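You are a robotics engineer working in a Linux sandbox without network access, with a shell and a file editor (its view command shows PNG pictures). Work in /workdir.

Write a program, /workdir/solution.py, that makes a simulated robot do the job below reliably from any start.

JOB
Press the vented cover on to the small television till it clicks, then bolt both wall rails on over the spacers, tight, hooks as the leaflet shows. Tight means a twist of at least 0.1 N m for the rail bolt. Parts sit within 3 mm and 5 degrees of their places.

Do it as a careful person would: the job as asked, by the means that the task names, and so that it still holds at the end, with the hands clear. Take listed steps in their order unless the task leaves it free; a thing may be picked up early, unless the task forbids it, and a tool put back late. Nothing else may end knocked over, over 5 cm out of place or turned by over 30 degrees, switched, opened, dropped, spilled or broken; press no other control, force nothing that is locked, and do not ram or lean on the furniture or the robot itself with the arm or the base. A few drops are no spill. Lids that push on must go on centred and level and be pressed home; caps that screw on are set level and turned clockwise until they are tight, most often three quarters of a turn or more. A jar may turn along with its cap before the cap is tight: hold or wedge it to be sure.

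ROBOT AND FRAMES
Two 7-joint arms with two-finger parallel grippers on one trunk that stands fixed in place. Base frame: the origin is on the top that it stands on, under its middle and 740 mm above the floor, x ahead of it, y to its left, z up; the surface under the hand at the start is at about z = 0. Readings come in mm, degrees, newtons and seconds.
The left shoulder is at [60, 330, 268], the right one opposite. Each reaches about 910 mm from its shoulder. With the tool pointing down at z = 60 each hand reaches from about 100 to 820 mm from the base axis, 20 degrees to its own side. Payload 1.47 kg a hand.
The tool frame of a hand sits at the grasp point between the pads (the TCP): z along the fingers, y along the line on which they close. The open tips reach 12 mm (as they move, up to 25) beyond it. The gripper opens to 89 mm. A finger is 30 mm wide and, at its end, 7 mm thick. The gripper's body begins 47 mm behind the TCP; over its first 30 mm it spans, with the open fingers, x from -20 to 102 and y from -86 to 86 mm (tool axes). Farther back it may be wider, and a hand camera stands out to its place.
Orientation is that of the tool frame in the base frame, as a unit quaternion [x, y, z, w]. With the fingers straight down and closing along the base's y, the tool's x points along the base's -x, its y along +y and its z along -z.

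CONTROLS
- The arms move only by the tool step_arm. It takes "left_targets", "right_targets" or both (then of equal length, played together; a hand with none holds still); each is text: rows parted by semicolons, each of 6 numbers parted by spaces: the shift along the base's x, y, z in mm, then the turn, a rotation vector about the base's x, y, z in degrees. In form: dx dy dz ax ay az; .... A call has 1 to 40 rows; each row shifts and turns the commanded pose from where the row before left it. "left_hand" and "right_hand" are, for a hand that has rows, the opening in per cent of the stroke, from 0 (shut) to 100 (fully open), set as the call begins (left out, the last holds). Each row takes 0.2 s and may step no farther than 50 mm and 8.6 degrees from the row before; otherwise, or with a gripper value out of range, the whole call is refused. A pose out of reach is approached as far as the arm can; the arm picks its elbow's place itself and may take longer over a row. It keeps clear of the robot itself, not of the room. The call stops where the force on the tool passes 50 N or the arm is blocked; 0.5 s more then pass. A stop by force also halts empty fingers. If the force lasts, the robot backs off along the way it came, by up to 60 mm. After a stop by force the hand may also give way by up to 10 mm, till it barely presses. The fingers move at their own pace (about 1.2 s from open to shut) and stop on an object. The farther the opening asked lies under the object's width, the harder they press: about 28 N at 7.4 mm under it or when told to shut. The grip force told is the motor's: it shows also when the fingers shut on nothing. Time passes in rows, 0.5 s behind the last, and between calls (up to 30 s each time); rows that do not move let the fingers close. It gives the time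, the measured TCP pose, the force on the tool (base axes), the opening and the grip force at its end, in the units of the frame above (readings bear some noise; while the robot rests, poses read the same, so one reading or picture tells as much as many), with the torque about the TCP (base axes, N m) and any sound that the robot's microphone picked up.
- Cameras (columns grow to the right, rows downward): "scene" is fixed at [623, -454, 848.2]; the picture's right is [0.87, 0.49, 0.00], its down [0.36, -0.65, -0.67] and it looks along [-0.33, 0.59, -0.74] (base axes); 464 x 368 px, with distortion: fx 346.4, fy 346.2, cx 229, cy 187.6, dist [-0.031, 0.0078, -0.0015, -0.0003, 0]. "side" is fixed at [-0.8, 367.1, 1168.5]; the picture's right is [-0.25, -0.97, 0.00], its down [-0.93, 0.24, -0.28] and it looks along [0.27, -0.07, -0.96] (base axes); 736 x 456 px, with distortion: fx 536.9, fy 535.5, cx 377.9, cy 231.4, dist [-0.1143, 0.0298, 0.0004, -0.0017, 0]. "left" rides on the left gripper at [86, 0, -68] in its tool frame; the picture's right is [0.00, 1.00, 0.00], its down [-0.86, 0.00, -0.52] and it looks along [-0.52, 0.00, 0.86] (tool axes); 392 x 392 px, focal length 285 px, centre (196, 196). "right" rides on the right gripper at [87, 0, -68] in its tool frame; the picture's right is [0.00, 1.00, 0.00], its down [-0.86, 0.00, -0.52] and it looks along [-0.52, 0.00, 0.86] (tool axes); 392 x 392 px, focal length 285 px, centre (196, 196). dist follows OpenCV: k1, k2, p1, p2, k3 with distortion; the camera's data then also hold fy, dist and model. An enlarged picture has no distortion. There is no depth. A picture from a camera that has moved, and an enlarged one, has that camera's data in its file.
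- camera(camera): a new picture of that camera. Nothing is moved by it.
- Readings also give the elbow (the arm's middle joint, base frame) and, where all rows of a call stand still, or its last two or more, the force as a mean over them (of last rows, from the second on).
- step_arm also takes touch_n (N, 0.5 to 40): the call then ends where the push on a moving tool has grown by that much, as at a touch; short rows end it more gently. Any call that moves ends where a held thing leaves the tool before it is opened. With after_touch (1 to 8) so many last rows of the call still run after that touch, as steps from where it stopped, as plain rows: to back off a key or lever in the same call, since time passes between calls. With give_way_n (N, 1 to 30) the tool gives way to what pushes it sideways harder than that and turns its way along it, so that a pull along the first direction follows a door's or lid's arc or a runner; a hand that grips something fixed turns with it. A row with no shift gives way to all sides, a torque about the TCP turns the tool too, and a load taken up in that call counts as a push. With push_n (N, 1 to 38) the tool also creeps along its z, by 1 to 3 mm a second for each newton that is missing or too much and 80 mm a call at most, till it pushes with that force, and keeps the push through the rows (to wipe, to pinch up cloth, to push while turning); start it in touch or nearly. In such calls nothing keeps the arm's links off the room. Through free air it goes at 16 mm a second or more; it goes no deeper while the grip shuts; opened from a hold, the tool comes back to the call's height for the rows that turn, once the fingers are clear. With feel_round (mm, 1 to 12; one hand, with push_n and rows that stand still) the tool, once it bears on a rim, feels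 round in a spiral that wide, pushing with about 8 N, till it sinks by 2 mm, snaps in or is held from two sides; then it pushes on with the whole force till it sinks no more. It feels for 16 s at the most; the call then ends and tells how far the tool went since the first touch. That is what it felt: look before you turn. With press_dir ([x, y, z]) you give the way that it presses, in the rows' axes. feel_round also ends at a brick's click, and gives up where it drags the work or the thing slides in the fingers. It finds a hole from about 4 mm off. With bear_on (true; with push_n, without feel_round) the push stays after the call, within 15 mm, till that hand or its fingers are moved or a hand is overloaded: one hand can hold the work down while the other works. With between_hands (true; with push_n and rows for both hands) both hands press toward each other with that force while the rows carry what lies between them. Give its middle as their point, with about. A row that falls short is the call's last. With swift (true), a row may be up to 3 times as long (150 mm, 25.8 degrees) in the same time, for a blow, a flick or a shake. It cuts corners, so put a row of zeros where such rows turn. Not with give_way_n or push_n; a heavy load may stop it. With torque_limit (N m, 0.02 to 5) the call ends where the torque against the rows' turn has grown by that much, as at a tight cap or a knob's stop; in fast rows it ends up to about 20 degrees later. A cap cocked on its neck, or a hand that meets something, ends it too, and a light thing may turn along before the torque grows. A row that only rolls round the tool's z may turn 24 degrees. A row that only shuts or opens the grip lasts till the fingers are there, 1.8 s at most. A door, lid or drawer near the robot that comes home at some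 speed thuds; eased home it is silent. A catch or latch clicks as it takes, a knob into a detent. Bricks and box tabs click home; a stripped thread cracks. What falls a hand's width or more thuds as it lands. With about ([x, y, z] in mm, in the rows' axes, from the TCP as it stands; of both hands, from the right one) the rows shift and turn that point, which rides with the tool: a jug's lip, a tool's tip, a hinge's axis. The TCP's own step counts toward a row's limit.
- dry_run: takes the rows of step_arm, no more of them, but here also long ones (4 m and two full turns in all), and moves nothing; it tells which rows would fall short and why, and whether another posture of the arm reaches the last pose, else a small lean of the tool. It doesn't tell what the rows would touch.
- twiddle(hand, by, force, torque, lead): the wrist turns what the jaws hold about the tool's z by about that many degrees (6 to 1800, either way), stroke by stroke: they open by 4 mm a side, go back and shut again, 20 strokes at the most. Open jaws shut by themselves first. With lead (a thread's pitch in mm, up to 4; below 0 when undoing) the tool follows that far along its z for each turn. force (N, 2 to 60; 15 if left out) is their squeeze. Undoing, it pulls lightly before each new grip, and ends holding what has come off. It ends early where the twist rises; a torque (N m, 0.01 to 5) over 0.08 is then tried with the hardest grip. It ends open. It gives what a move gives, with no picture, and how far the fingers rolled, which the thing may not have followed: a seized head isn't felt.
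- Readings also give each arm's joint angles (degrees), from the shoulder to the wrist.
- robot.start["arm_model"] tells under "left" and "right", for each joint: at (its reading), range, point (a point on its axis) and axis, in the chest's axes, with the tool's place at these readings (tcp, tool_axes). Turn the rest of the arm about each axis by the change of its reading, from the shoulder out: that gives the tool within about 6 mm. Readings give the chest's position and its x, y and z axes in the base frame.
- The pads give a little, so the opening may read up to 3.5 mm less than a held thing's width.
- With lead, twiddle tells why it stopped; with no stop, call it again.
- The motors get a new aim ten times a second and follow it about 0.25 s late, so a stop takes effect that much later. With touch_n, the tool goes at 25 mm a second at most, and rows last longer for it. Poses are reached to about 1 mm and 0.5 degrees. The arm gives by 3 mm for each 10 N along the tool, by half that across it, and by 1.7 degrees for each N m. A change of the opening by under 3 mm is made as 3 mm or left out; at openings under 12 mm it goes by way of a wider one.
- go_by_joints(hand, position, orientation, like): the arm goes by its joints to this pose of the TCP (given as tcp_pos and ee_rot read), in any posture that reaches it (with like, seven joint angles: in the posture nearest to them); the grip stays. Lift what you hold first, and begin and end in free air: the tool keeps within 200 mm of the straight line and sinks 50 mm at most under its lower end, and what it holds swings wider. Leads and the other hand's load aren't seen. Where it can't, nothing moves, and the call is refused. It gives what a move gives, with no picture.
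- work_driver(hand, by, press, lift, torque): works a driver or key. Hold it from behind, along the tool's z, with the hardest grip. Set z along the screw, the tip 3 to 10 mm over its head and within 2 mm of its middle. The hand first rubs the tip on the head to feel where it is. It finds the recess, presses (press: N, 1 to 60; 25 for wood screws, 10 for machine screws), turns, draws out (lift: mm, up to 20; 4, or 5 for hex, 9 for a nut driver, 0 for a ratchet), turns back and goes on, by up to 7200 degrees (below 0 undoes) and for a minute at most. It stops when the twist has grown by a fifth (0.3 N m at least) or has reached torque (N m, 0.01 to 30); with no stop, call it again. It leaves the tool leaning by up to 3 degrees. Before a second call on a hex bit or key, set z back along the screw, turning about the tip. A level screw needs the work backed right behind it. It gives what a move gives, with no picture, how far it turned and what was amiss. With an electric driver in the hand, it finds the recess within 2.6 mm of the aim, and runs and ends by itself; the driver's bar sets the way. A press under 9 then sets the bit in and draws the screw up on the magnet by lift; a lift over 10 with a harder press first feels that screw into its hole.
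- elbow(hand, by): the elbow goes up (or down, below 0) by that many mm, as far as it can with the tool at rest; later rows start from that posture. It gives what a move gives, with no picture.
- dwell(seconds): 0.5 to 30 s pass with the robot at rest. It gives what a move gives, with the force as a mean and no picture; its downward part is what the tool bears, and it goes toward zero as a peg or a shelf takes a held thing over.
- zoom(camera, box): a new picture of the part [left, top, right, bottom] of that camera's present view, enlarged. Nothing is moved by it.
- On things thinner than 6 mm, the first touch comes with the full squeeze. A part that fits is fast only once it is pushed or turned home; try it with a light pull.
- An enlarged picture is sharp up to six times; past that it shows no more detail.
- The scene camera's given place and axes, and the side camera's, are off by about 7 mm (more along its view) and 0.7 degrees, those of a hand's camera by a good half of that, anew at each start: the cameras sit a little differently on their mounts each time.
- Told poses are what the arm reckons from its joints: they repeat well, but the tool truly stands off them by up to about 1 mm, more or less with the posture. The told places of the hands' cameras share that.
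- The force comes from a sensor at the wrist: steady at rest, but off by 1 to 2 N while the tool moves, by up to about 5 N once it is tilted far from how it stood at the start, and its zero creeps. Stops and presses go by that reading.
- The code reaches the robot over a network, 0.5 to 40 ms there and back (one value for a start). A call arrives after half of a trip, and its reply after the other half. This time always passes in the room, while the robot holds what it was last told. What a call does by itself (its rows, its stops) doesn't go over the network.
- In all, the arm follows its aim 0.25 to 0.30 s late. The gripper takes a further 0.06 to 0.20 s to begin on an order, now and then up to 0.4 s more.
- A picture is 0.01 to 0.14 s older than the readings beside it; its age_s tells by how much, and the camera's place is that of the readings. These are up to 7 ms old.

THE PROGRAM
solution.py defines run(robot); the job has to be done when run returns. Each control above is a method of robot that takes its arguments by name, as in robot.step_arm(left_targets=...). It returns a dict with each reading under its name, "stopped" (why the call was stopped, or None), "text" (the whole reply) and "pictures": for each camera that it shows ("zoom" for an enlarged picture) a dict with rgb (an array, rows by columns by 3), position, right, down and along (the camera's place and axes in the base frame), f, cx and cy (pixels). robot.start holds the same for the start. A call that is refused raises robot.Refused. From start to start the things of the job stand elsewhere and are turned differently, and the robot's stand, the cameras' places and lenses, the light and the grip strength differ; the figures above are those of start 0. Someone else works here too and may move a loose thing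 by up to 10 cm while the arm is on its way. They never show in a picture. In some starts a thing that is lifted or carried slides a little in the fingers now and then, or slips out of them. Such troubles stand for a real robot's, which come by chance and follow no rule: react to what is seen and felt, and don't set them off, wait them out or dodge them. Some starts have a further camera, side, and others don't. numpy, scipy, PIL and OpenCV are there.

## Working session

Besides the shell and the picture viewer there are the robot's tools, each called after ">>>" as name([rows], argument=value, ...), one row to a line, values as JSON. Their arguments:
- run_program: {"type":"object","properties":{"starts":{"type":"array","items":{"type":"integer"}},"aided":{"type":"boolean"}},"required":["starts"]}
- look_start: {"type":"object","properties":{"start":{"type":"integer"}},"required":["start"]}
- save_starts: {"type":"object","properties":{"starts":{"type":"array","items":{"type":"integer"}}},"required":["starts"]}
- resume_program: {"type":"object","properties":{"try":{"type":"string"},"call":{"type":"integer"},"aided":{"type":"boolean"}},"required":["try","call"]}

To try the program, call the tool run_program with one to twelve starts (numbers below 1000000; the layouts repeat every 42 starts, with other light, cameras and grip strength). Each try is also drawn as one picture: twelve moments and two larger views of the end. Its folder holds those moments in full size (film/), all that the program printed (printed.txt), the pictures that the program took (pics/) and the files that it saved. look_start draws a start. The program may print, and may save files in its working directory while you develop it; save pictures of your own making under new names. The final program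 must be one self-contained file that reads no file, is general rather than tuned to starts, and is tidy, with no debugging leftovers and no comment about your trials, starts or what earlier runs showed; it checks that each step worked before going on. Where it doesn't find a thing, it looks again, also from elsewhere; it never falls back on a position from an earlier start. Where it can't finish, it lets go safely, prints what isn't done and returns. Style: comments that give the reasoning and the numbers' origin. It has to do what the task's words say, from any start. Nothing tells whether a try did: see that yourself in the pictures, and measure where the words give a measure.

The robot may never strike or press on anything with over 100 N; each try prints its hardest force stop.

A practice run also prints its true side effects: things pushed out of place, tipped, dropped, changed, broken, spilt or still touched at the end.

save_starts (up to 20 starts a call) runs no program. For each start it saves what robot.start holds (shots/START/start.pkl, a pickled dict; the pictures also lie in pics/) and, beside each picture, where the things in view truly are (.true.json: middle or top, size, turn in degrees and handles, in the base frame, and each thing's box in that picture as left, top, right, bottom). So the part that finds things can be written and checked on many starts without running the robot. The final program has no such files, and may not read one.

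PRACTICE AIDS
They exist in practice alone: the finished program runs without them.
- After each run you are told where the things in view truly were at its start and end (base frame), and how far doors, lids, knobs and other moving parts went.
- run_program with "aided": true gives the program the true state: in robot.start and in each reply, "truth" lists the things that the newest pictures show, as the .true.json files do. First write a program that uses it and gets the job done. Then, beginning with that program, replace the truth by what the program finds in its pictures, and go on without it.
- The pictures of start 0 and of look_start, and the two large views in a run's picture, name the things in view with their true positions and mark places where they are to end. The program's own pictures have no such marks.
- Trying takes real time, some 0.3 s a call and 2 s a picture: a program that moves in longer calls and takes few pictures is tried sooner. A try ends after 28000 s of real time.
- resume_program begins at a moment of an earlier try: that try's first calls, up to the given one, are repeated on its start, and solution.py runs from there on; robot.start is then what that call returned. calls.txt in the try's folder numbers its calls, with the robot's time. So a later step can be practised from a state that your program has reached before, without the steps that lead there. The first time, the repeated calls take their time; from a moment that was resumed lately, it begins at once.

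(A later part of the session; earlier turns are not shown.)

```bash
cd /workdir; cat > /tmp/tab.py <<'E'
import json,pickle,glob,os,sys
import numpy as np
def things(s):
    out=[]
    for f in glob.glob(f'shots/{s}/pics/*.true.json'):
        for t in json.load(open(f))['things']:
            if 'centre' not in t: 
                out.append(t); continue
            if not any(o.get('centre')==t['centre'] for o in out): out.append(t)
    return out
for s in list(range(46))+[84,85]:
    st=pickle.load(open(f'shots/{s}/start.pkl','rb'))
    th=things(s)
    print(s, 'side' in st['pictures'], st['left_tcp_pos'], st['right_tcp_pos'])
    d={}
    for t in th: d.setdefault(t['name'],[]).append(t)
    line=''
    for n,l in sorted(d.items()):
        try:
            line+=' '+n.split()[0][:4]+n.split()[-1][:4]+':'+''.join(f"({t['centre'][0]:.0f},{t['centre'][1]:.0f}"+(f";{t['yaw']:.0f}" if n not in('rail bolt','rail spacer') else '')+(f"T{t['tilt']}" if t['tilt'] else '')+")" for t in l)
        except Exception as e: line+=str(l)
    print('   ',line)
E
python3 /tmp/tab.py
```

```text
0 True [377.6, 517.4, 308.4] [388.6, 50.3, 292.3]
     crosscre:(544,583;-82) elecscre:(620,-105;-119) leafleaf:(631,210;-90) railbolt:(227,-310)(169,4)(477,-190)(152,-133) railspac:(448,501)(109,399)(419,715)(370,727) shorrail:(330,-80;-88)(283,-153;-103) smaltele:(357,210;-90) toolbloc:(621,-106;-119) ventcove:(309,559;98)
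1 True [393.3, 448.4, 316.9] [389.5, 38.4, 322.5]
     crosscre:(535,579;-86) elecscre:(525,-151;-112)[{'name': 'electric cross screwdriver shaft', 'centre': [525.0, -151.0, 55.0], 'moves': 'turns', 'axis': [-0.01, 0.0, 1.0], 'pivot': [526.0, -151.0, 6.0], 'now': 0.0, 'shut_open': [0.0, 360.0]}] leafleaf:(631,210;-90) railbolt:(107,67) railspac:(364,669)(539,448)(485,637)(127,443) shorrail:(210,-85;-88)(318,-145;92) smaltele:(357,210;-90) toolbloc:(526,-151;-112) ventcove:(206,605;-70)[{'name': 'way bar (green end pushed in: it drives in; red: o', 'centre': [520.0, -149.0, 108.0], 'moves': 'slides', 'axis': [-0.92, 0.38, -0.01], 'now': 5.0, 'shut_open': [-5.0, 5.0]}]
2 True [68.3, 730.7, 308.0] [387.2, 53.0, 287.5]
     coincoin:(170,992;-90) elecscre:(507,-171;-106) jobcard:(-20,1032;0) railbolt:(378,-326)(328,-291)(335,-323)(141,-68) railspac:(406,657)(353,520)(403,579)(440,556) shorrail:(315,-86;-88)(327,-164;90) smaltele:(357,210;-90) ventcove:(198,562;117)[{'name': 'way bar (green end pushed in: it drives in; red: o', 'centre': [503.0, -170.0, 108.0], 'moves': 'slides', 'axis': [-0.96, 0.27, -0.01], 'now': 5.0, 'shut_open': [-5.0, 5.0], 'box': [580, 100, 584, 107]}]
3 True [542.0, 13.4, 287.8] [120.9, -725.9, 259.4]
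     crosscre:(523,169;-105) leafleaf:(631,-190;-90) railbolt:(165,-531)(410,-601)(460,-608) railspac:(438,248)(379,316)(543,353) shorrail:(316,-484;-87)(357,-546;86) smaltele:(357,-190;-90) ventcove:(192,155;18)
4 True [374.0, 520.3, 316.1] [462.0, 23.3, 282.7]
     elecscre:(564,-123;-104)[{'name': 'electric cross screwdriver shaft', 'centre': [565.0, -123.0, 55.0], 'moves': 'turns', 'axis': [-0.01, 0.0, 1.0], 'pivot': [566.0, -123.0, 6.0], 'now': 0.0, 'shut_open': [0.0, 360.0]}] leafleaf:(631,210;-90) railbolt:(503,-295)(95,-72)(93,-201)(538,-251) railspac:(379,564)(374,701)(426,675)(335,486) shorrail:(264,-61;-90)(349,-154;94) toolbloc:(566,-123;-104) ventcove:(201,567;-178)[{'name': 'way bar (green end pushed in: it drives in; red: o', 'centre': [560.0, -121.0, 108.0], 'moves': 'slides', 'axis': [-0.97, 0.25, -0.01], 'now': 5.0, 'shut_open': [-5.0, 5.0], 'box': [529, 58, 534, 67]}]
5 True [349.5, 528.7, 363.8] [462.5, 11.9, 301.0]
     elecscre:(429,-122;-63)[{'name': 'electric cross screwdriver shaft', 'centre': [430.0, -121.0, 55.0], 'moves': 'turns', 'axis': [-0.01, 0.0, 1.0], 'pivot': [430.0, -121.0, 6.0], 'now': 0.0, 'shut_open': [0.0, 360.0]}] leafleaf:(631,210;-90) railbolt:(366,-271)(340,-165)(274,-139)(305,-128) railspac:(387,661)(472,513)(328,728)(406,504) shorrail:(63,-154;9)(146,83;15) toolbloc:(430,-121;-63) ventcove:(266,601;-99)[{'name': 'way bar (green end pushed in: it drives in; red: o', 'centre': [425.0, -124.0, 108.0], 'moves': 'slides', 'axis': [-0.89, -0.46, -0.01], 'now': 5.0, 'shut_open': [-5.0, 5.0], 'box': [555, 155, 563, 162]}]
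6 True [398.8, 501.6, 264.5] [457.6, 68.8, 273.7]
     crosscre:(575,459;-68) elecscre:(538,-242;-65) leafleaf:(631,110;-90) railbolt:(209,-399)(364,-243)(397,-285)(129,-49) railspac:(342,402)(433,428)(196,388)(127,269) shorrail:(302,-189;-92)(432,-412;-71) smaltele:(357,110;-90) toolbloc:(539,-241;-65) ventcove:(274,550;-62)
7 True [398.5, 470.2, 324.5] [390.3, 28.4, 340.0]
     crosscre:(566,552;-94) elecscre:(522,-132;-60)[{'name': 'electric cross screwdriver shaft', 'centre': [523.0, -131.0, 55.0], 'moves': 'turns', 'axis': [-0.01, 0.0, 1.0], 'pivot': [523.0, -131.0, 6.0], 'now': 0.0, 'shut_open': [0.0, 360.0]}] railbolt:(527,-238)(162,-106)(322,-304) railspac:(308,701)(390,476)(400,595)(458,568) shorrail:(306,-89;-91)(332,-154;98) smaltele:(357,210;-90) toolbloc:(523,-131;-60) ventcove:(177,546;83)[{'name': 'way bar (green end pushed in: it drives in; red: o', 'centre': [518.0, -134.0, 108.0], 'moves': 'slides', 'axis': [-0.86, -0.51, -0.01], 'now': 5.0, 'shut_open': [-5.0, 5.0]}]
8 True [446.0, 457.3, 268.1] [496.8, -30.1, 322.1]
     crosscre:(590,479;-86) elecscre:(528,-199;-119)[{'name': 'electric cross screwdriver shaft', 'centre': [528.0, -199.0, 55.0], 'moves': 'turns', 'axis': [-0.01, 0.0, 1.0], 'pivot': [529.0, -200.0, 6.0], 'now': 0.0, 'shut_open': [0.0, 360.0]}] leafleaf:(627,123;-89) railbolt:(411,-176)(419,-239)(438,-313)(117,-155) railspac:(525,398)(469,482)(342,379)(372,527) shorrail:(266,-215;-103)(415,-399;71) ventcove:(164,545;-167)[{'name': 'way bar (green end pushed in: it drives in; red: o', 'centre': [524.0, -197.0, 108.0], 'moves': 'slides', 'axis': [-0.87, 0.49, -0.01], 'now': 5.0, 'shut_open': [-5.0, 5.0], 'box': [560, 212, 569, 221]}]
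9 True [398.2, 316.4, 300.7] [452.2, -98.4, 258.4]
     elecscre:(511,-334;-99) leafleaf:(631,10;-90) railbolt:(209,-276)(152,-248)(426,-410)(403,-289) railspac:(376,498)(484,488)(415,525)(508,430) shorrail:(219,-482;60)(279,-357;88) smaltele:(357,10;-90) toolbloc:(512,-334;-99) ventcove:(229,422;-69)[{'name': 'way bar (green end pushed in: it drives in; red: o', 'centre': [507.0, -333.0, 108.0], 'moves': 'slides', 'axis': [-0.99, 0.16, -0.01], 'now': 5.0, 'shut_open': [-5.0, 5.0], 'box': [525, 70, 531, 78]}]
10 True [379.8, 316.9, 335.5] [462.8, 7.6, 328.0]
     elecscre:(555,-205;-106)[{'name': 'electric cross screwdriver shaft', 'centre': [556.0, -205.0, 55.0], 'moves': 'turns', 'axis': [-0.01, 0.0, 1.0], 'pivot': [556.0, -205.0, 6.0], 'now': 0.0, 'shut_open': [0.0, 360.0]}] leafleaf:(631,110;-90) railbolt:(447,-294)(478,-360)(146,-219)(84,-100) railspac:(464,583)(401,553)(454,484)(336,624) shorrail:(359,-184;-93)(289,-254;81) smaltele:(357,110;-90) ventcove:(244,469;-65)[{'name': 'way bar (green end pushed in: it drives in; red: o', 'centre': [551.0, -204.0, 108.0], 'moves': 'slides', 'axis': [-0.96, 0.27, -0.01], 'now': 5.0, 'shut_open': [-5.0, 5.0], 'box': [479, 96, 484, 104]}]
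11 True [333.0, 511.0, 363.8] [461.6, 22.6, 321.1]
     crosscre:(496,602;-72) elecscre:(581,-121;-95)[{'name': 'electric cross screwdriver shaft', 'centre': [582.0, -121.0, 55.0], 'moves': 'turns', 'axis': [-0.01, 0.0, 1.0], 'pivot': [582.0, -122.0, 6.0], 'now': 0.0, 'shut_open': [0.0, 360.0]}] leafleaf:(628,193;-91) railbolt:(103,-242)(492,-345) railspac:(274,758)(331,729)(398,535)(556,754) shorrail:(377,-101;-96)(101,-98;1) smaltele:(357,210;-90) toolbloc:(582,-122;-95) ventcove:(249,555;177)[{'name': 'way bar (green end pushed in: it drives in; red: o', 'centre': [576.0, -121.0, 108.0], 'moves': 'slides', 'axis': [-1.0, 0.09, -0.01], 'now': 5.0, 'shut_open': [-5.0, 5.0]}]
12 True [445.5, 426.6, 255.8] [516.4, -71.8, 360.1]
     crosscre:(534,494;-83) elecscre:(509,-221;-95) leafleaf:(631,110;-90) railbolt:(433,-240) railspac:(461,411)(448,492)(412,514) shorrail:(322,-173;-88)(300,-259;86) smaltele:(357,110;-90) toolbloc:(510,-221;-95) ventcove:(293,471;-174)[{'name': 'way bar (green end pushed in: it drives in; red: o', 'centre': [504.0, -220.0, 108.0], 'moves': 'slides', 'axis': [-1.0, 0.09, -0.01], 'now': 5.0, 'shut_open': [-5.0, 5.0]}]
13 True [462.4, 11.5, 357.2] [229.1, -693.5, 312.6]
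     crosscre:(547,159;-81) elecscre:(555,-490;-75) leafleaf:(631,-190;-90) railbolt:(427,-528)(479,-484)(481,-565)(470,-605) railspac:(435,286)(181,79)(415,94)(301,88) shorrail:(332,-477;-89)(80,-507;-167) smaltele:(357,-190;-90) ventcove:(280,246;-128)[{'name': 'way bar (green end pushed in: it drives in; red: o', 'centre': [551.0, -492.0, 108.0], 'moves': 'slides', 'axis': [-0.97, -0.26, -0.01], 'now': 5.0, 'shut_open': [-5.0, 5.0], 'box': [572, 197, 578, 205]}]
14 True [388.6, 536.4, 362.0] [388.4, 49.4, 340.3]
     crosscre:(538,463;-100) elecscre:(468,-214;-85) leafleaf:(581,110;-90) railbolt:(109,-125)(281,-250)(158,-265)(187,-270) railspac:(431,581)(424,435)(456,673)(60,224) shorrail:(310,-187;-91)(385,-360;106) smaltele:(307,110;-90) ventcove:(210,524;-107)[{'name': 'way bar (green end pushed in: it drives in; red: o', 'centre': [463.0, -214.0, 108.0], 'moves': 'slides', 'axis': [-1.0, -0.08, -0.01], 'now': 5.0, 'shut_open': [-5.0, 5.0], 'box': [421, 268, 456, 280]}]
15 True [414.5, 206.5, 299.3] [458.2, -66.5, 260.5]
     elecscre:(506,-269;-57) leafleaf:(631,43;-90) railbolt:(184,-448)(431,-435)(488,-376)(176,-329) railspac:(526,466)(366,309)(467,433)(531,369) shorrail:(191,-223;84)(321,-292;91) smaltele:(357,60;-90) toolbloc:(507,-268;-57) ventcove:(310,420;-87)[{'name': 'way bar (green end pushed in: it drives in; red: o', 'centre': [502.0, -271.0, 108.0], 'moves': 'slides', 'axis': [-0.84, -0.54, -0.01], 'now': 5.0, 'shut_open': [-5.0, 5.0], 'box': [483, 106, 490, 113]}]
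16 True [467.2, 467.8, 327.5] [461.7, -27.3, 316.2]
     elecscre:(494,-210;-77)[{'name': 'electric cross screwdriver shaft', 'centre': [494.0, -210.0, 55.0], 'moves': 'turns', 'axis': [-0.01, 0.0, 1.0], 'pivot': [495.0, -210.0, 6.0], 'now': 0.0, 'shut_open': [0.0, 360.0]}] leafleaf:(631,110;-90) railbolt:(421,-197)(263,-392)(86,-181)(203,-210) railspac:(524,516)(458,665)(449,439)(491,473) shorrail:(292,-157;89)(330,-248;89) toolbloc:(495,-210;-77) ventcove:(217,483;11)[{'name': 'way bar (green end pushed in: it drives in; red: o', 'centre': [489.0, -211.0, 108.0], 'moves': 'slides', 'axis': [-0.97, -0.23, -0.01], 'now': 5.0, 'shut_open': [-5.0, 5.0]}]
17 True [402.3, 228.9, 303.0] [430.4, -172.4, 295.8]
     elecscre:(551,-241;-65)[{'name': 'electric cross screwdriver shaft', 'centre': [552.0, -241.0, 55.0], 'moves': 'turns', 'axis': [-0.01, 0.0, 1.0], 'pivot': [552.0, -241.0, 6.0], 'now': 0.0, 'shut_open': [0.0, 360.0]}] railbolt:(537,-345)(405,-433)(111,-73)(191,-424) railspac:(333,323)(420,531)(471,397)(245,328) shorrail:(279,-228;-87)(287,-300;94) smaltele:(357,60;-90) toolbloc:(552,-241;-65) ventcove:(171,480;175)[{'name': 'way bar (green end pushed in: it drives in; red: o', 'centre': [547.0, -243.0, 108.0], 'moves': 'slides', 'axis': [-0.91, -0.42, -0.01], 'now': 5.0, 'shut_open': [-5.0, 5.0]}]
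18 True [458.8, 62.4, 233.9] [381.6, -260.8, 299.3]
     crosscre:(551,241;-76) elecscre:(550,-442;-94) leafleaf:(631,-90;-90) railbolt:(431,-384)(413,-450)(337,-400)(538,-532) railspac:(480,278)(153,-14)(483,343)(469,232) shorrail:(118,-546;56)(154,-161;-161) smaltele:(357,-90;-90) ventcove:(269,366;105)[{'name': 'way bar (green end pushed in: it drives in; red: o', 'centre': [546.0, -442.0, 108.0], 'moves': 'slides', 'axis': [-1.0, 0.07, -0.01], 'now': 5.0, 'shut_open': [-5.0, 5.0], 'box': [494, 219, 521, 227]}]
19 True [368.0, 281.3, 319.4] [455.2, -81.7, 273.1]
     elecscre:(553,-252;-101)[{'name': 'electric cross screwdriver shaft', 'centre': [554.0, -252.0, 55.0], 'moves': 'turns', 'axis': [-0.01, 0.0, 1.0], 'pivot': [554.0, -252.0, 6.0], 'now': 0.0, 'shut_open': [0.0, 360.0]}] leafleaf:(631,110;-90) railbolt:(278,-356)(436,-333)(120,-185)(415,-373) railspac:(413,524)(405,562)(303,396)(360,426) shorrail:(254,-181;-88)(380,-244;92) toolbloc:(554,-252;-101) ventcove:(242,527;80)[{'name': 'way bar (green end pushed in: it drives in; red: o', 'centre': [549.0, -251.0, 108.0], 'moves': 'slides', 'axis': [-0.98, 0.2, -0.01], 'now': 5.0, 'shut_open': [-5.0, 5.0], 'box': [556, 156, 562, 165]}]
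20 True [369.4, 129.6, 316.0] [241.9, -686.3, 263.7]
     leafleaf:(631,10;-90) railbolt:(108,-494)(178,-469)(202,-435)(344,-478) railspac:(422,323)(461,321)(362,410)(493,454) shorrail:(349,-290;-91)(325,-355;82) smaltele:(357,10;-90) ventcove:(216,385;-91)
21 True [68.3, 730.5, 299.0] [454.2, 87.2, 290.0]
     coincoin:(120,1002;-90)(170,992;-90) elecscre:(607,-89;-57) leafleaf:(631,210;-90) railbolt:(485,-150)(283,-97)(223,-283)(398,-305) railspac:(367,647)(356,568)(350,700)(251,490) shorrail:(148,-167;163)(432,-137;7) ventcove:(181,627;23)[{'name': 'way bar (green end pushed in: it drives in; red: o', 'centre': [603.0, -92.0, 108.0], 'moves': 'slides', 'axis': [-0.84, -0.55, -0.01], 'now': 5.0, 'shut_open': [-5.0, 5.0]}]
22 True [68.7, 730.6, 294.2] [461.9, 30.0, 281.3]
     coincoin:(170,992;-90) elecscre:(558,-136;-72)[{'name': 'electric cross screwdriver shaft', 'centre': [559.0, -135.0, 55.0], 'moves': 'turns', 'axis': [-0.01, 0.0, 1.0], 'pivot': [559.0, -135.0, 6.0], 'now': 0.0, 'shut_open': [0.0, 360.0], 'box': [128, 203, 132, 213]}] leafleaf:(631,210;-90) railbolt:(100,-37)(180,-75)(129,42) railspac:(381,578)(449,606)(138,476)(476,484) shorrail:(311,-70;-87)(332,-141;86) toolbloc:(559,-135;-72) ventcove:(235,673;132)[{'name': 'way bar (green end pushed in: it drives in; red: o', 'centre': [554.0, -137.0, 108.0], 'moves': 'slides', 'axis': [-0.95, -0.3, -0.01], 'now': 5.0, 'shut_open': [-5.0, 5.0], 'box': [118, 191, 143, 199]}]
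23 True [68.9, 730.5, 360.5] [385.5, 68.0, 302.2]
     elecscre:(531,-126;-121)[{'name': 'electric cross screwdriver shaft', 'centre': [531.0, -126.0, 55.0], 'moves': 'turns', 'axis': [-0.01, 0.0, 1.0], 'pivot': [532.0, -126.0, 6.0], 'now': 0.0, 'shut_open': [0.0, 360.0], 'box': [541, 264, 548, 279]}] leafleaf:(631,210;-90) railbolt:(173,-73)(58,-49)(122,-146)(440,-118) railspac:(365,583)(355,499)(304,490)(134,268) shorrail:(421,-252;-3)(265,-293;73) smaltele:(357,210;-90) ventcove:(106,578;105)[{'name': 'way bar (green end pushed in: it drives in; red: o', 'centre': [527.0, -123.0, 108.0], 'moves': 'slides', 'axis': [-0.86, 0.51, -0.01], 'now': 5.0, 'shut_open': [-5.0, 5.0], 'box': [523, 242, 563, 258]}]
24 True [186.0, 710.2, 363.6] [454.9, 85.9, 294.5]
     coincoin:(120,942;-90) elecscre:(506,-166;-112) leafleaf:(581,160;-90) railbolt:(101,-122)(97,-188)(272,-352)(197,-323) railspac:(388,563)(289,717)(382,485)(384,432) shorrail:(285,-134;-88)(270,-205;87) smaltele:(307,160;-90) ventcove:(143,500;93)[{'name': 'way bar (green end pushed in: it drives in; red: o', 'centre': [502.0, -165.0, 108.0], 'moves': 'slides', 'axis': [-0.93, 0.37, -0.01], 'now': 5.0, 'shut_open': [-5.0, 5.0], 'box': [497, 85, 502, 93]}]
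25 True [462.1, -16.9, 302.2] [86.2, -729.7, 260.4]
     crosscre:(502,224;-88) leafleaf:(581,-140;-90) railbolt:(462,-571)(210,-645) railspac:(404,398)(362,335)(424,219)(397,142) shorrail:(68,-595;-72)(285,-474;-91) smaltele:(307,-140;-90) ventcove:(241,215;-79)
26 True [366.1, 139.0, 339.9] [371.6, -123.8, 336.9]
     elecscre:(604,-311;-67)[{'name': 'electric cross screwdriver shaft', 'centre': [605.0, -311.0, 55.0], 'moves': 'turns', 'axis': [-0.01, 0.0, 1.0], 'pivot': [605.0, -311.0, 6.0], 'now': 0.0, 'shut_open': [0.0, 360.0]}] leafleaf:(623,17;-90) railbolt:(228,-454)(319,-508)(181,-409)(287,-370) railspac:(433,377)(448,279)(474,483)(93,121) shorrail:(295,-286;-84)(451,-467;28) smaltele:(357,10;-90) ventcove:(294,391;-93)[{'name': 'way bar (green end pushed in: it drives in; red: o', 'centre': [600.0, -313.0, 108.0], 'moves': 'slides', 'axis': [-0.92, -0.39, -0.01], 'now': 5.0, 'shut_open': [-5.0, 5.0]}]
27 True [408.2, 347.1, 311.8] [462.9, -6.7, 335.9]
     crosscre:(537,504;-97) elecscre:(550,-249;-92) leafleaf:(631,110;-90) railbolt:(313,-243)(484,-232)(281,-183)(520,-160) railspac:(364,415)(311,419)(176,304)(465,462) shorrail:(151,-209;-103)(296,-405;118) smaltele:(357,110;-90) ventcove:(239,542;-175)[{'name': 'way bar (green end pushed in: it drives in; red: o', 'centre': [545.0, -249.0, 108.0], 'moves': 'slides', 'axis': [-1.0, 0.03, -0.01], 'now': 5.0, 'shut_open': [-5.0, 5.0], 'box': [526, 250, 549, 257]}]
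28 True [470.6, 406.4, 273.6] [461.0, 37.0, 267.9]
     crosscre:(559,489;-91) elecscre:(556,-246;-89) leafleaf:(631,110;-90) railbolt:(445,-206)(361,-216)(278,-169)(410,-198) railspac:(607,555)(490,463)(97,205)(402,378) shorrail:(96,-19;-178)(255,-260;92) smaltele:(357,110;-90) ventcove:(207,498;37)[{'name': 'way bar (green end pushed in: it drives in; red: o', 'centre': [551.0, -246.0, 108.0], 'moves': 'slides', 'axis': [-1.0, -0.02, -0.01], 'now': 5.0, 'shut_open': [-5.0, 5.0]}]
29 True [392.5, 479.0, 291.8] [386.6, 62.7, 284.2]
     crosscre:(529,498;-85) elecscre:(494,-151;-91) leafleaf:(581,160;-90) railbolt:(401,-204)(100,57)(75,-227)(402,-261) railspac:(295,497)(479,673)(249,439)(265,543) shorrail:(180,-118;-99)(262,-192;91) smaltele:(307,160;-90) ventcove:(106,528;-175)[{'name': 'way bar (green end pushed in: it drives in; red: o', 'centre': [489.0, -151.0, 108.0], 'moves': 'slides', 'axis': [-1.0, 0.01, -0.01], 'now': 5.0, 'shut_open': [-5.0, 5.0]}]
30 True [358.6, 531.1, 347.4] [385.8, 67.6, 339.2]
     crosscre:(552,576;-60) elecscre:(477,-190;-57)[{'name': 'electric cross screwdriver shaft', 'centre': [477.0, -190.0, 55.0], 'moves': 'turns', 'axis': [-0.01, 0.0, 1.0], 'pivot': [478.0, -189.0, 6.0], 'now': 0.0, 'shut_open': [0.0, 360.0]}] leafleaf:(631,210;-90) railbolt:(268,-299)(422,-67)(342,-150) railspac:(419,634)(406,731)(415,488)(435,541) shorrail:(296,-86;-89)(126,-153;-160) smaltele:(357,210;-90) ventcove:(216,637;99)[{'name': 'way bar (green end pushed in: it drives in; red: o', 'centre': [473.0, -192.0, 108.0], 'moves': 'slides', 'axis': [-0.84, -0.55, -0.01], 'now': 5.0, 'shut_open': [-5.0, 5.0]}]
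31 True [381.2, 515.0, 327.1] [387.8, 52.9, 319.4]
     crosscre:(538,562;-77) elecscre:(606,-121;-102) leafleaf:(631,210;-90) railbolt:(178,-149)(157,-57)(394,-143) railspac:(419,725)(350,602)(360,562)(371,518) shorrail:(364,-92;-88)(429,-309;65) smaltele:(357,210;-90) toolbloc:(607,-121;-102) ventcove:(175,580;-4)
32 True [420.1, 193.1, 312.4] [360.6, -151.3, 359.4]
     crosscre:(538,396;-77) elecscre:(508,-355;-73) leafleaf:(625,22;-90) railbolt:(295,-476)(188,-278)(325,-471)(171,-474) railspac:(367,527)(284,522)(139,236)(418,346) shorrail:(333,-267;-89)(299,-352;89) smaltele:(357,10;-90) ventcove:(300,361;-87)[{'name': 'way bar (green end pushed in: it drives in; red: o', 'centre': [503.0, -357.0, 108.0], 'moves': 'slides', 'axis': [-0.96, -0.29, -0.01], 'now': 5.0, 'shut_open': [-5.0, 5.0], 'box': [538, 112, 545, 120]}]
33 True [389.9, -39.0, 307.3] [329.4, -509.1, 363.8]
     crosscre:(525,206;-83) elecscre:(581,-516;-74)[{'name': 'electric cross screwdriver shaft', 'centre': [582.0, -515.0, 55.0], 'moves': 'turns', 'axis': [-0.01, 0.0, 1.0], 'pivot': [582.0, -515.0, 6.0], 'now': 0.0, 'shut_open': [0.0, 360.0]}] leafleaf:(628,-218;-91) railbolt:(518,-659)(394,-671) railspac:(447,201)(415,109)(401,267) shorrail:(311,-480;101)(336,-562;89) smaltele:(357,-190;-90) toolbloc:(582,-515;-74) ventcove:(225,164;31)[{'name': 'way bar (green end pushed in: it drives in; red: o', 'centre': [577.0, -517.0, 108.0], 'moves': 'slides', 'axis': [-0.96, -0.28, -0.01], 'now': 5.0, 'shut_open': [-5.0, 5.0]}]
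34 True [402.8, 498.7, 278.0] [462.3, 8.0, 337.9]
     crosscre:(499,491;-84) elecscre:(549,-208;-101)[{'name': 'electric cross screwdriver shaft', 'centre': [549.0, -208.0, 55.0], 'moves': 'turns', 'axis': [-0.01, 0.0, 1.0], 'pivot': [550.0, -208.0, 6.0], 'now': 0.0, 'shut_open': [0.0, 360.0]}] leafleaf:(631,110;-90) railspac:(391,642)(560,369)(443,478) shorrail:(296,-180;-91)(396,-417;89) smaltele:(357,110;-90) toolbloc:(550,-208;-101) ventcove:(213,469;-163)[{'name': 'way bar (green end pushed in: it drives in; red: o', 'centre': [544.0, -207.0, 108.0], 'moves': 'slides', 'axis': [-0.98, 0.19, -0.01], 'now': 5.0, 'shut_open': [-5.0, 5.0]}]
35 True [186.4, 709.9, 342.3] [463.1, 6.8, 312.9]
     elecscre:(463,-132;-99) leafleaf:(631,210;-90) railbolt:(327,-279)(372,-132)(455,-213)(374,-289) railspac:(456,676)(475,765)(420,488)(465,499) shorrail:(184,-167;-69)(140,110;-168) smaltele:(357,210;-90) toolbloc:(464,-132;-99) ventcove:(286,599;-156)[{'name': 'way bar (green end pushed in: it drives in; red: o', 'centre': [459.0, -131.0, 108.0], 'moves': 'slides', 'axis': [-0.99, 0.16, -0.01], 'now': 5.0, 'shut_open': [-5.0, 5.0], 'box': [521, 229, 527, 237]}]
36 True [462.8, 8.4, 297.6] [124.9, -725.2, 308.9]
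     crosscre:(549,146;-63) leafleaf:(631,-190;-90) railbolt:(82,-593)(226,-648)(155,-432)(422,-535) railspac:(466,368)(154,51)(451,320)(437,197) shorrail:(315,-488;-88)(269,-554;90) smaltele:(357,-190;-90) ventcove:(270,226;-50)
37 True [374.0, 448.9, 332.9] [390.4, 28.3, 338.7]
     crosscre:(500,595;-75) elecscre:(496,-159;-97)[{'name': 'electric cross screwdriver shaft', 'centre': [497.0, -159.0, 55.0], 'moves': 'turns', 'axis': [-0.01, 0.0, 1.0], 'pivot': [497.0, -159.0, 6.0], 'now': 0.0, 'shut_open': [0.0, 360.0]}] leafleaf:(631,210;-90) railspac:(382,603)(365,526)(480,468) shorrail:(328,-78;-84)(324,-145;89) smaltele:(357,210;-90) toolbloc:(497,-159;-97) ventcove:(182,577;-160)[{'name': 'way bar (green end pushed in: it drives in; red: o', 'centre': [491.0, -158.0, 108.0], 'moves': 'slides', 'axis': [-0.99, 0.12, -0.01], 'now': 5.0, 'shut_open': [-5.0, 5.0]}]
38 True [460.1, -46.2, 233.7] [68.9, -730.7, 354.4]
     crosscre:(598,175;-90) leafleaf:(627,-189;-91) railbolt:(458,-479)(435,-645)(464,-680)(249,-547) railspac:(497,126)(294,164)(413,159)(122,-72) shorrail:(330,-480;-88)(50,-574;0) smaltele:(357,-190;-90) ventcove:(171,169;-83)
39 True [68.7, 730.2, 293.5] [389.7, 39.2, 338.5]
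     coincoin:(170,992;-90) elecscre:(554,-115;-93) jobcard:(-20,1032;0) railbolt:(386,-253)(467,-173)(239,-311)(322,-160) railspac:(405,725)(134,396)(540,465)(427,600) shorrail:(310,-74;-87)(79,-186;-43) smaltele:(357,210;-90) ventcove:(198,593;19)[{'name': 'way bar (green end pushed in: it drives in; red: o', 'centre': [549.0, -115.0, 108.0], 'moves': 'slides', 'axis': [-1.0, 0.05, -0.01], 'now': 5.0, 'shut_open': [-5.0, 5.0]}]
40 True [68.4, 730.2, 306.6] [387.6, 55.1, 343.9]
     coincoin:(120,1002;-90)(170,992;-90) elecscre:(553,-132;-130) jobcard:(-20,1032;0) leafleaf:(630,197;-89) railbolt:(456,-52)(99,-93) railspac:(411,766)(427,726)(358,567)(377,664) shorrail:(231,-81;86)(299,-147;87) smaltele:(357,210;-90) ventcove:(208,577;160)[{'name': 'way bar (green end pushed in: it drives in; red: o', 'centre': [550.0, -129.0, 108.0], 'moves': 'slides', 'axis': [-0.77, 0.64, -0.01], 'now': 5.0, 'shut_open': [-5.0, 5.0]}]
41 True [68.6, 730.7, 345.2] [390.1, 31.6, 355.7]
     elecscre:(515,-97;-87)[{'name': 'electric cross screwdriver shaft', 'centre': [516.0, -97.0, 55.0], 'moves': 'turns', 'axis': [-0.01, 0.0, 1.0], 'pivot': [516.0, -97.0, 6.0], 'now': 0.0, 'shut_open': [0.0, 360.0]}] railbolt:(125,19)(457,-193)(355,-50)(377,-348) railspac:(358,692)(372,606)(418,511)(177,437) shorrail:(91,-193;52)(348,-120;79) smaltele:(357,210;-90) toolbloc:(516,-97;-87) ventcove:(208,641;52)[{'name': 'way bar (green end pushed in: it drives in; red: o', 'centre': [510.0, -97.0, 108.0], 'moves': 'slides', 'axis': [-1.0, -0.05, -0.01], 'now': 5.0, 'shut_open': [-5.0, 5.0], 'box': [542, 152, 547, 160]}]
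42 True [68.6, 730.0, 292.6] [534.4, 0.5, 264.5]
     coincoin:(170,992;-90) elecscre:(620,-105;-119) jobcard:(-20,1032;0) leafleaf:(631,210;-90) railbolt:(227,-310)(169,4)(477,-190)(152,-133) railspac:(448,501)(419,715)(370,727) shorrail:(330,-80;-88)(283,-153;-103) toolbloc:(621,-106;-119) ventcove:(309,559;98)[{'name': 'way bar (green end pushed in: it drives in; red: o', 'centre': [616.0, -103.0, 108.0], 'moves': 'slides', 'axis': [-0.87, 0.49, -0.01], 'now': 5.0, 'shut_open': [-5.0, 5.0]}]
43 True [68.9, 730.3, 273.4] [460.7, 41.8, 269.6]
     elecscre:(525,-151;-112)[{'name': 'electric cross screwdriver shaft', 'centre': [525.0, -151.0, 55.0], 'moves': 'turns', 'axis': [-0.01, 0.0, 1.0], 'pivot': [526.0, -151.0, 6.0], 'now': 0.0, 'shut_open': [0.0, 360.0]}] leafleaf:(631,210;-90) railbolt:(107,67)(105,14) railspac:(365,669)(539,448)(485,637)(127,443) shorrail:(210,-85;-88)(318,-145;92) smaltele:(357,210;-90) toolbloc:(526,-151;-112) ventcove:(206,605;-70)[{'name': 'way bar (green end pushed in: it drives in; red: o', 'centre': [520.0, -149.0, 108.0], 'moves': 'slides', 'axis': [-0.92, 0.38, -0.01], 'now': 5.0, 'shut_open': [-5.0, 5.0]}]
44 True [68.2, 730.5, 254.5] [386.7, 60.7, 329.6]
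     coincoin:(120,1002;-90)(170,992;-90) elecscre:(507,-171;-106) leafleaf:(631,210;-90) railbolt:(328,-291)(335,-323)(141,-68) railspac:(406,657)(353,520)(403,579)(440,556) shorrail:(315,-86;-88)(327,-164;90) smaltele:(357,210;-90) ventcove:(198,562;117)[{'name': 'way bar (green end pushed in: it drives in; red: o', 'centre': [503.0, -170.0, 108.0], 'moves': 'slides', 'axis': [-0.96, 0.27, -0.01], 'now': 5.0, 'shut_open': [-5.0, 5.0], 'box': [161, 152, 183, 157]}]
45 True [462.5, 13.0, 279.8] [235.4, -689.9, 261.6]
     crosscre:(523,169;-105) elecscre:(527,-541;-100)[{'name': 'electric cross screwdriver shaft', 'centre': [528.0, -541.0, 55.0], 'moves': 'turns', 'axis': [-0.01, 0.0, 1.0], 'pivot': [528.0, -541.0, 6.0], 'now': 0.0, 'shut_open': [0.0, 360.0]}] leafleaf:(631,-190;-90) railbolt:(166,-531)(447,-442)(410,-601)(460,-608) railspac:(437,248)(330,202)(379,316) shorrail:(316,-484;-87)(357,-546;86) smaltele:(357,-190;-90) ventcove:(192,155;18)[{'name': 'way bar (green end pushed in: it drives in; red: o', 'centre': [523.0, -540.0, 108.0], 'moves': 'slides', 'axis': [-0.99, 0.17, -0.01], 'now': 5.0, 'shut_open': [-5.0, 5.0], 'box': [591, 140, 597, 148]}]
84 True [373.6, 520.2, 328.0] [388.8, 47.6, 324.8]
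     crosscre:(544,583;-82) elecscre:(620,-105;-119) leafleaf:(631,210;-90) railbolt:(227,-310)(169,4)(477,-190)(152,-133) railspac:(448,501)(109,399)(419,715)(370,727) shorrail:(330,-80;-88)(283,-153;-102) smaltele:(357,210;-90) ventcove:(309,559;99)[{'name': 'way bar (green end pushed in: it drives in; red: o', 'centre': [616.0, -103.0, 108.0], 'moves': 'slides', 'axis': [-0.87, 0.49, -0.01], 'now': 5.0, 'shut_open': [-5.0, 5.0]}]
85 True [69.0, 730.4, 280.6] [390.3, 31.5, 292.6]
     coincoin:(170,992;-90) elecscre:(525,-151;-112)[{'name': 'electric cross screwdriver shaft', 'centre': [525.0, -151.0, 55.0], 'moves': 'turns', 'axis': [-0.01, 0.0, 1.0], 'pivot': [526.0, -151.0, 6.0], 'now': 0.0, 'shut_open': [0.0, 360.0], 'box': [164, 173, 169, 182]}] leafleaf:(631,210;-90) railbolt:(107,67) railspac:(365,669)(539,448)(485,637)(127,443) shorrail:(210,-85;-88)(318,-145;92) smaltele:(357,210;-90) toolbloc:(526,-151;-112) ventcove:(206,605;-70)[{'name': 'way bar (green end pushed in: it drives in; red: o', 'centre': [520.0, -149.0, 108.0], 'moves': 'slides', 'axis': [-0.92, 0.38, -0.01], 'now': 5.0, 'shut_open': [-5.0, 5.0], 'box': [155, 165, 177, 169]}]
```

```bash
cd /workdir; mkdir -p v; cat > mont.py <<'E'
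import sys, cv2, numpy as np
def mont(files, out, cols=2, scale=1.0, label=True):
    ims=[cv2.imread(f) if isinstance(f,str) else f for f in files]
    ims=[cv2.resize(i,None,fx=scale,fy=scale,interpolation=cv2.INTER_CUBIC if scale>1 else cv2.INTER_AREA) for i in ims]
    h=max(i.shape[0] for i in ims); w=max(i.shape[1] for i in ims)
    rows=(len(ims)+cols-1)//cols
    M=np.zeros((rows*h,cols*w,3),np.uint8)
    for k,i in enumerate(ims):
        r,c=divmod(k,cols); M[r*h:r*h+i.shape[0],c*w:c*w+i.shape[1]]=i
        if label and isinstance(files[k],str):
            cv2.putText(M,'/'.join(files[k].split('/')[-3:]).replace('pics/','').replace('.png',''),(c*w+3,r*h+12),0,0.4,(0,255,255),1)
    cv2.imwrite(out,M)
if __name__=='__main__':
    mont(sys.argv[4:],sys.argv[1],int(sys.argv[2]),float(sys.argv[3]))
E
python3 mont.py v/a.png 2 1.2 shots/{0,2,3,5,13,22}/pics/000_side.png; python3 mont.py v/b.png 3 1.2 shots/{0,2,3,5,13,22,9,18,25}/pics/000_scene.png
```

```text
(no output)
```

View /workdir/v/a.png

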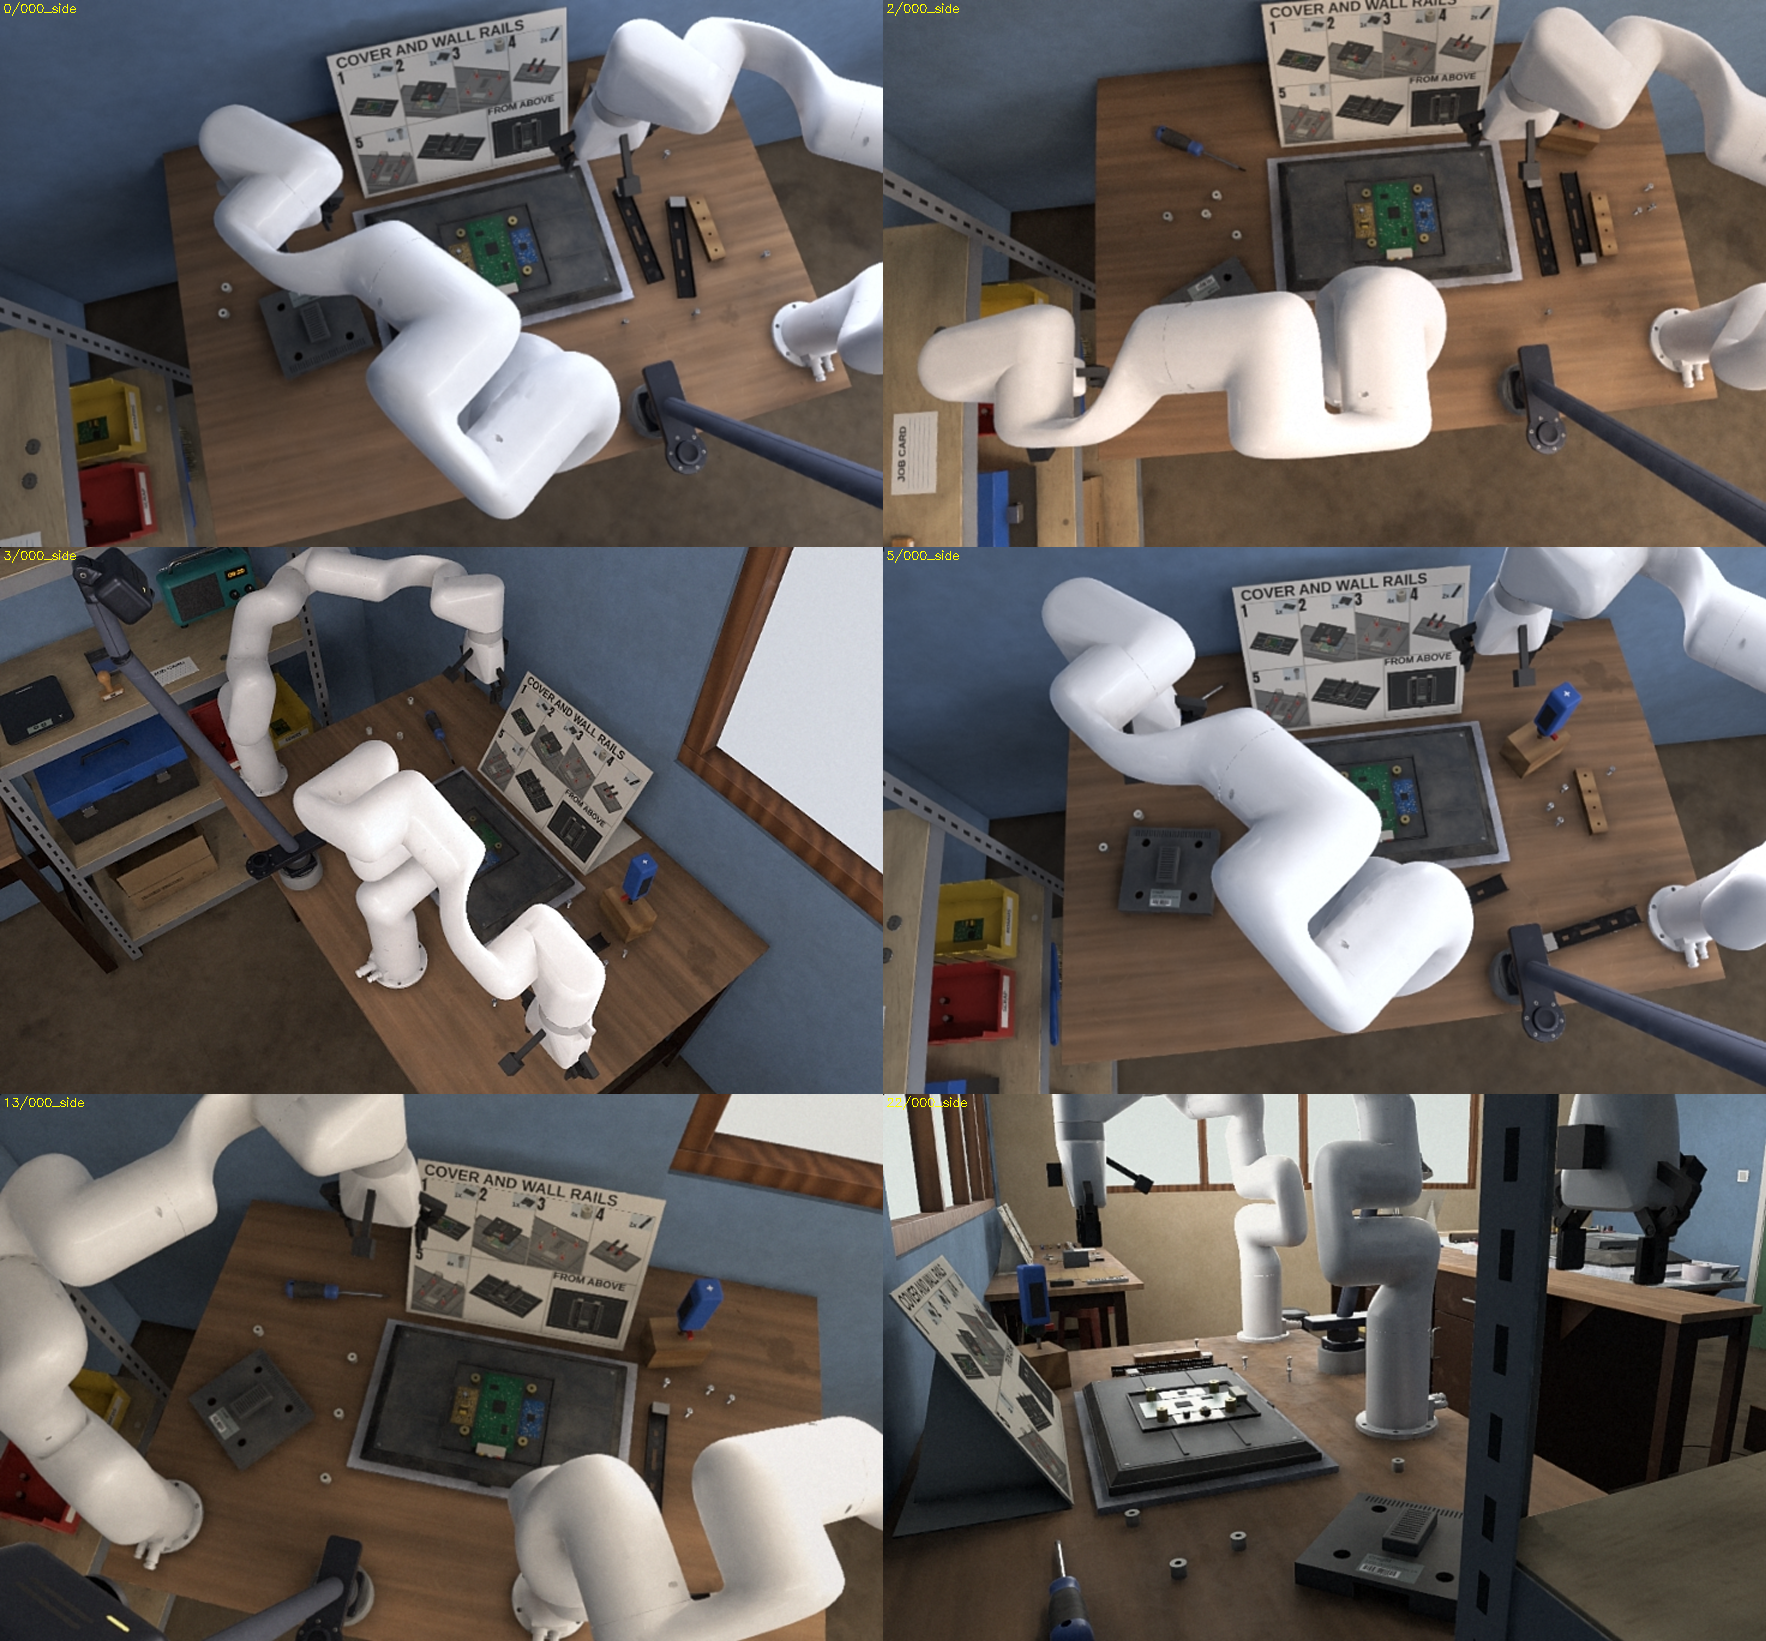

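View /workdir/v/b.png

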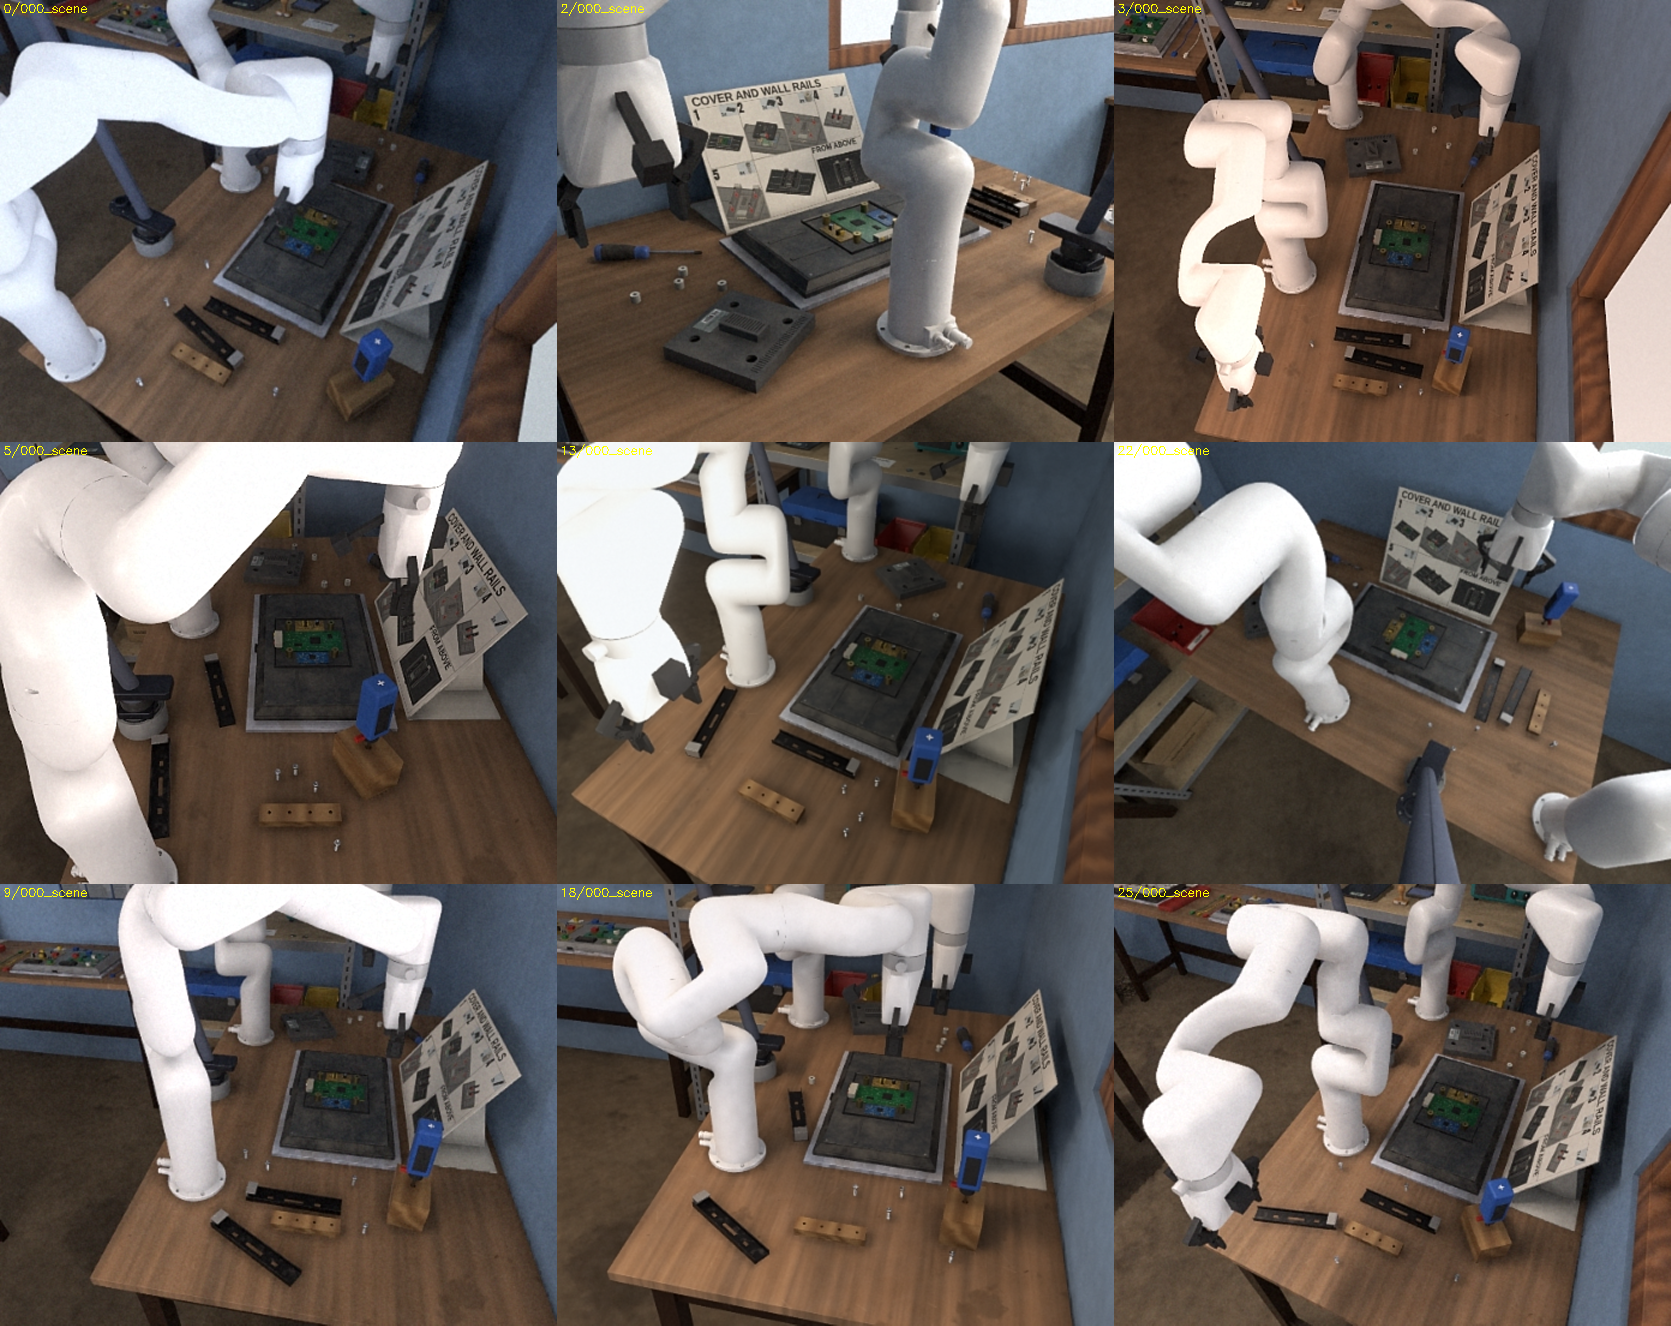

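```bash
cd /workdir; cat > lib0.py <<'E'
import numpy as np, cv2, json, pickle, time
from scipy.spatial.transform import Rotation as Rot
def pose(r,h): return np.array(r[h+'_tcp_pos'],float), Rot.from_quat(r[h+'_ee_rot'])
DOWN=Rot.from_quat([0,1,0,0])
def down(yaw,pitch=0): return Rot.from_euler('z',yaw,degrees=True)*Rot.from_euler('y',pitch,degrees=True)*DOWN
class B:
    def __init__(s,robot):
        s.r=robot; s.last=robot.start; s.n=0
    def go(s,h,p,R=None,hand=None,step=45,**kw):
        p0,R0=pose(s.last,h)
        if R is None: R=R0
        d=np.array(p,float)-p0; a=np.degrees((R*R0.inv()).as_rotvec())
        n=int(max(1,np.ceil(np.linalg.norm(d)/step),np.ceil(np.linalg.norm(a)/8)))
        rows=';'.join([' '.join('%.3f'%v for v in np.r_[d,a]/n)]*n)
        k={h+'_targets':rows}
        if hand is not None: k[h+'_hand']=hand
        s.last=s.r.step_arm(**k,**kw)
        q,_=pose(s.last,h)
        print('go',h,np.round(p,1),'->',q,s.last['stopped'],list(s.last.get('pictures',{}).keys()))
        return s.last
    def zoom(s,c,box):
        r=s.r.zoom(camera=c,box=box); p=r['pictures']['zoom']
        print('zoom',c,box,p['rgb'].shape,p['f'],p['cx'],p['cy'])
        return p
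E
cat lib0.py > solution.py; cat >> solution.py <<'E'
def run(robot):
    b=B(robot)
    print(robot.start['text'])
    r=b.go('right',[330,210,330],down(0))
    print(r['text']); print(r.keys())
    b.zoom('right',[0,0,392,392])
    b.zoom('right',[98,0,294,196])
    r=b.go('right',[330,210,330],down(0,-30))
    b.zoom('right',[0,0,392,392])
    for box in ([40,100,170,230],[130,100,260,230],[220,100,350,230],[40,190,170,320],[130,190,260,320],[220,190,350,320]):
        b.zoom('right',box)
    r=b.go('right',[400,210,200],down(0,30))
    b.zoom('right',[0,0,392,392])
    r=b.go('right',[380,-120,260],down(0,30))
    b.zoom('right',[0,0,392,392])
    r=b.go('left',[380,560,200],down(0,30))
    b.zoom('left',[0,0,392,392])
    r=robot.camera(camera='left'); print(r['text'], r.keys())
E
```

```text
(no output)
```

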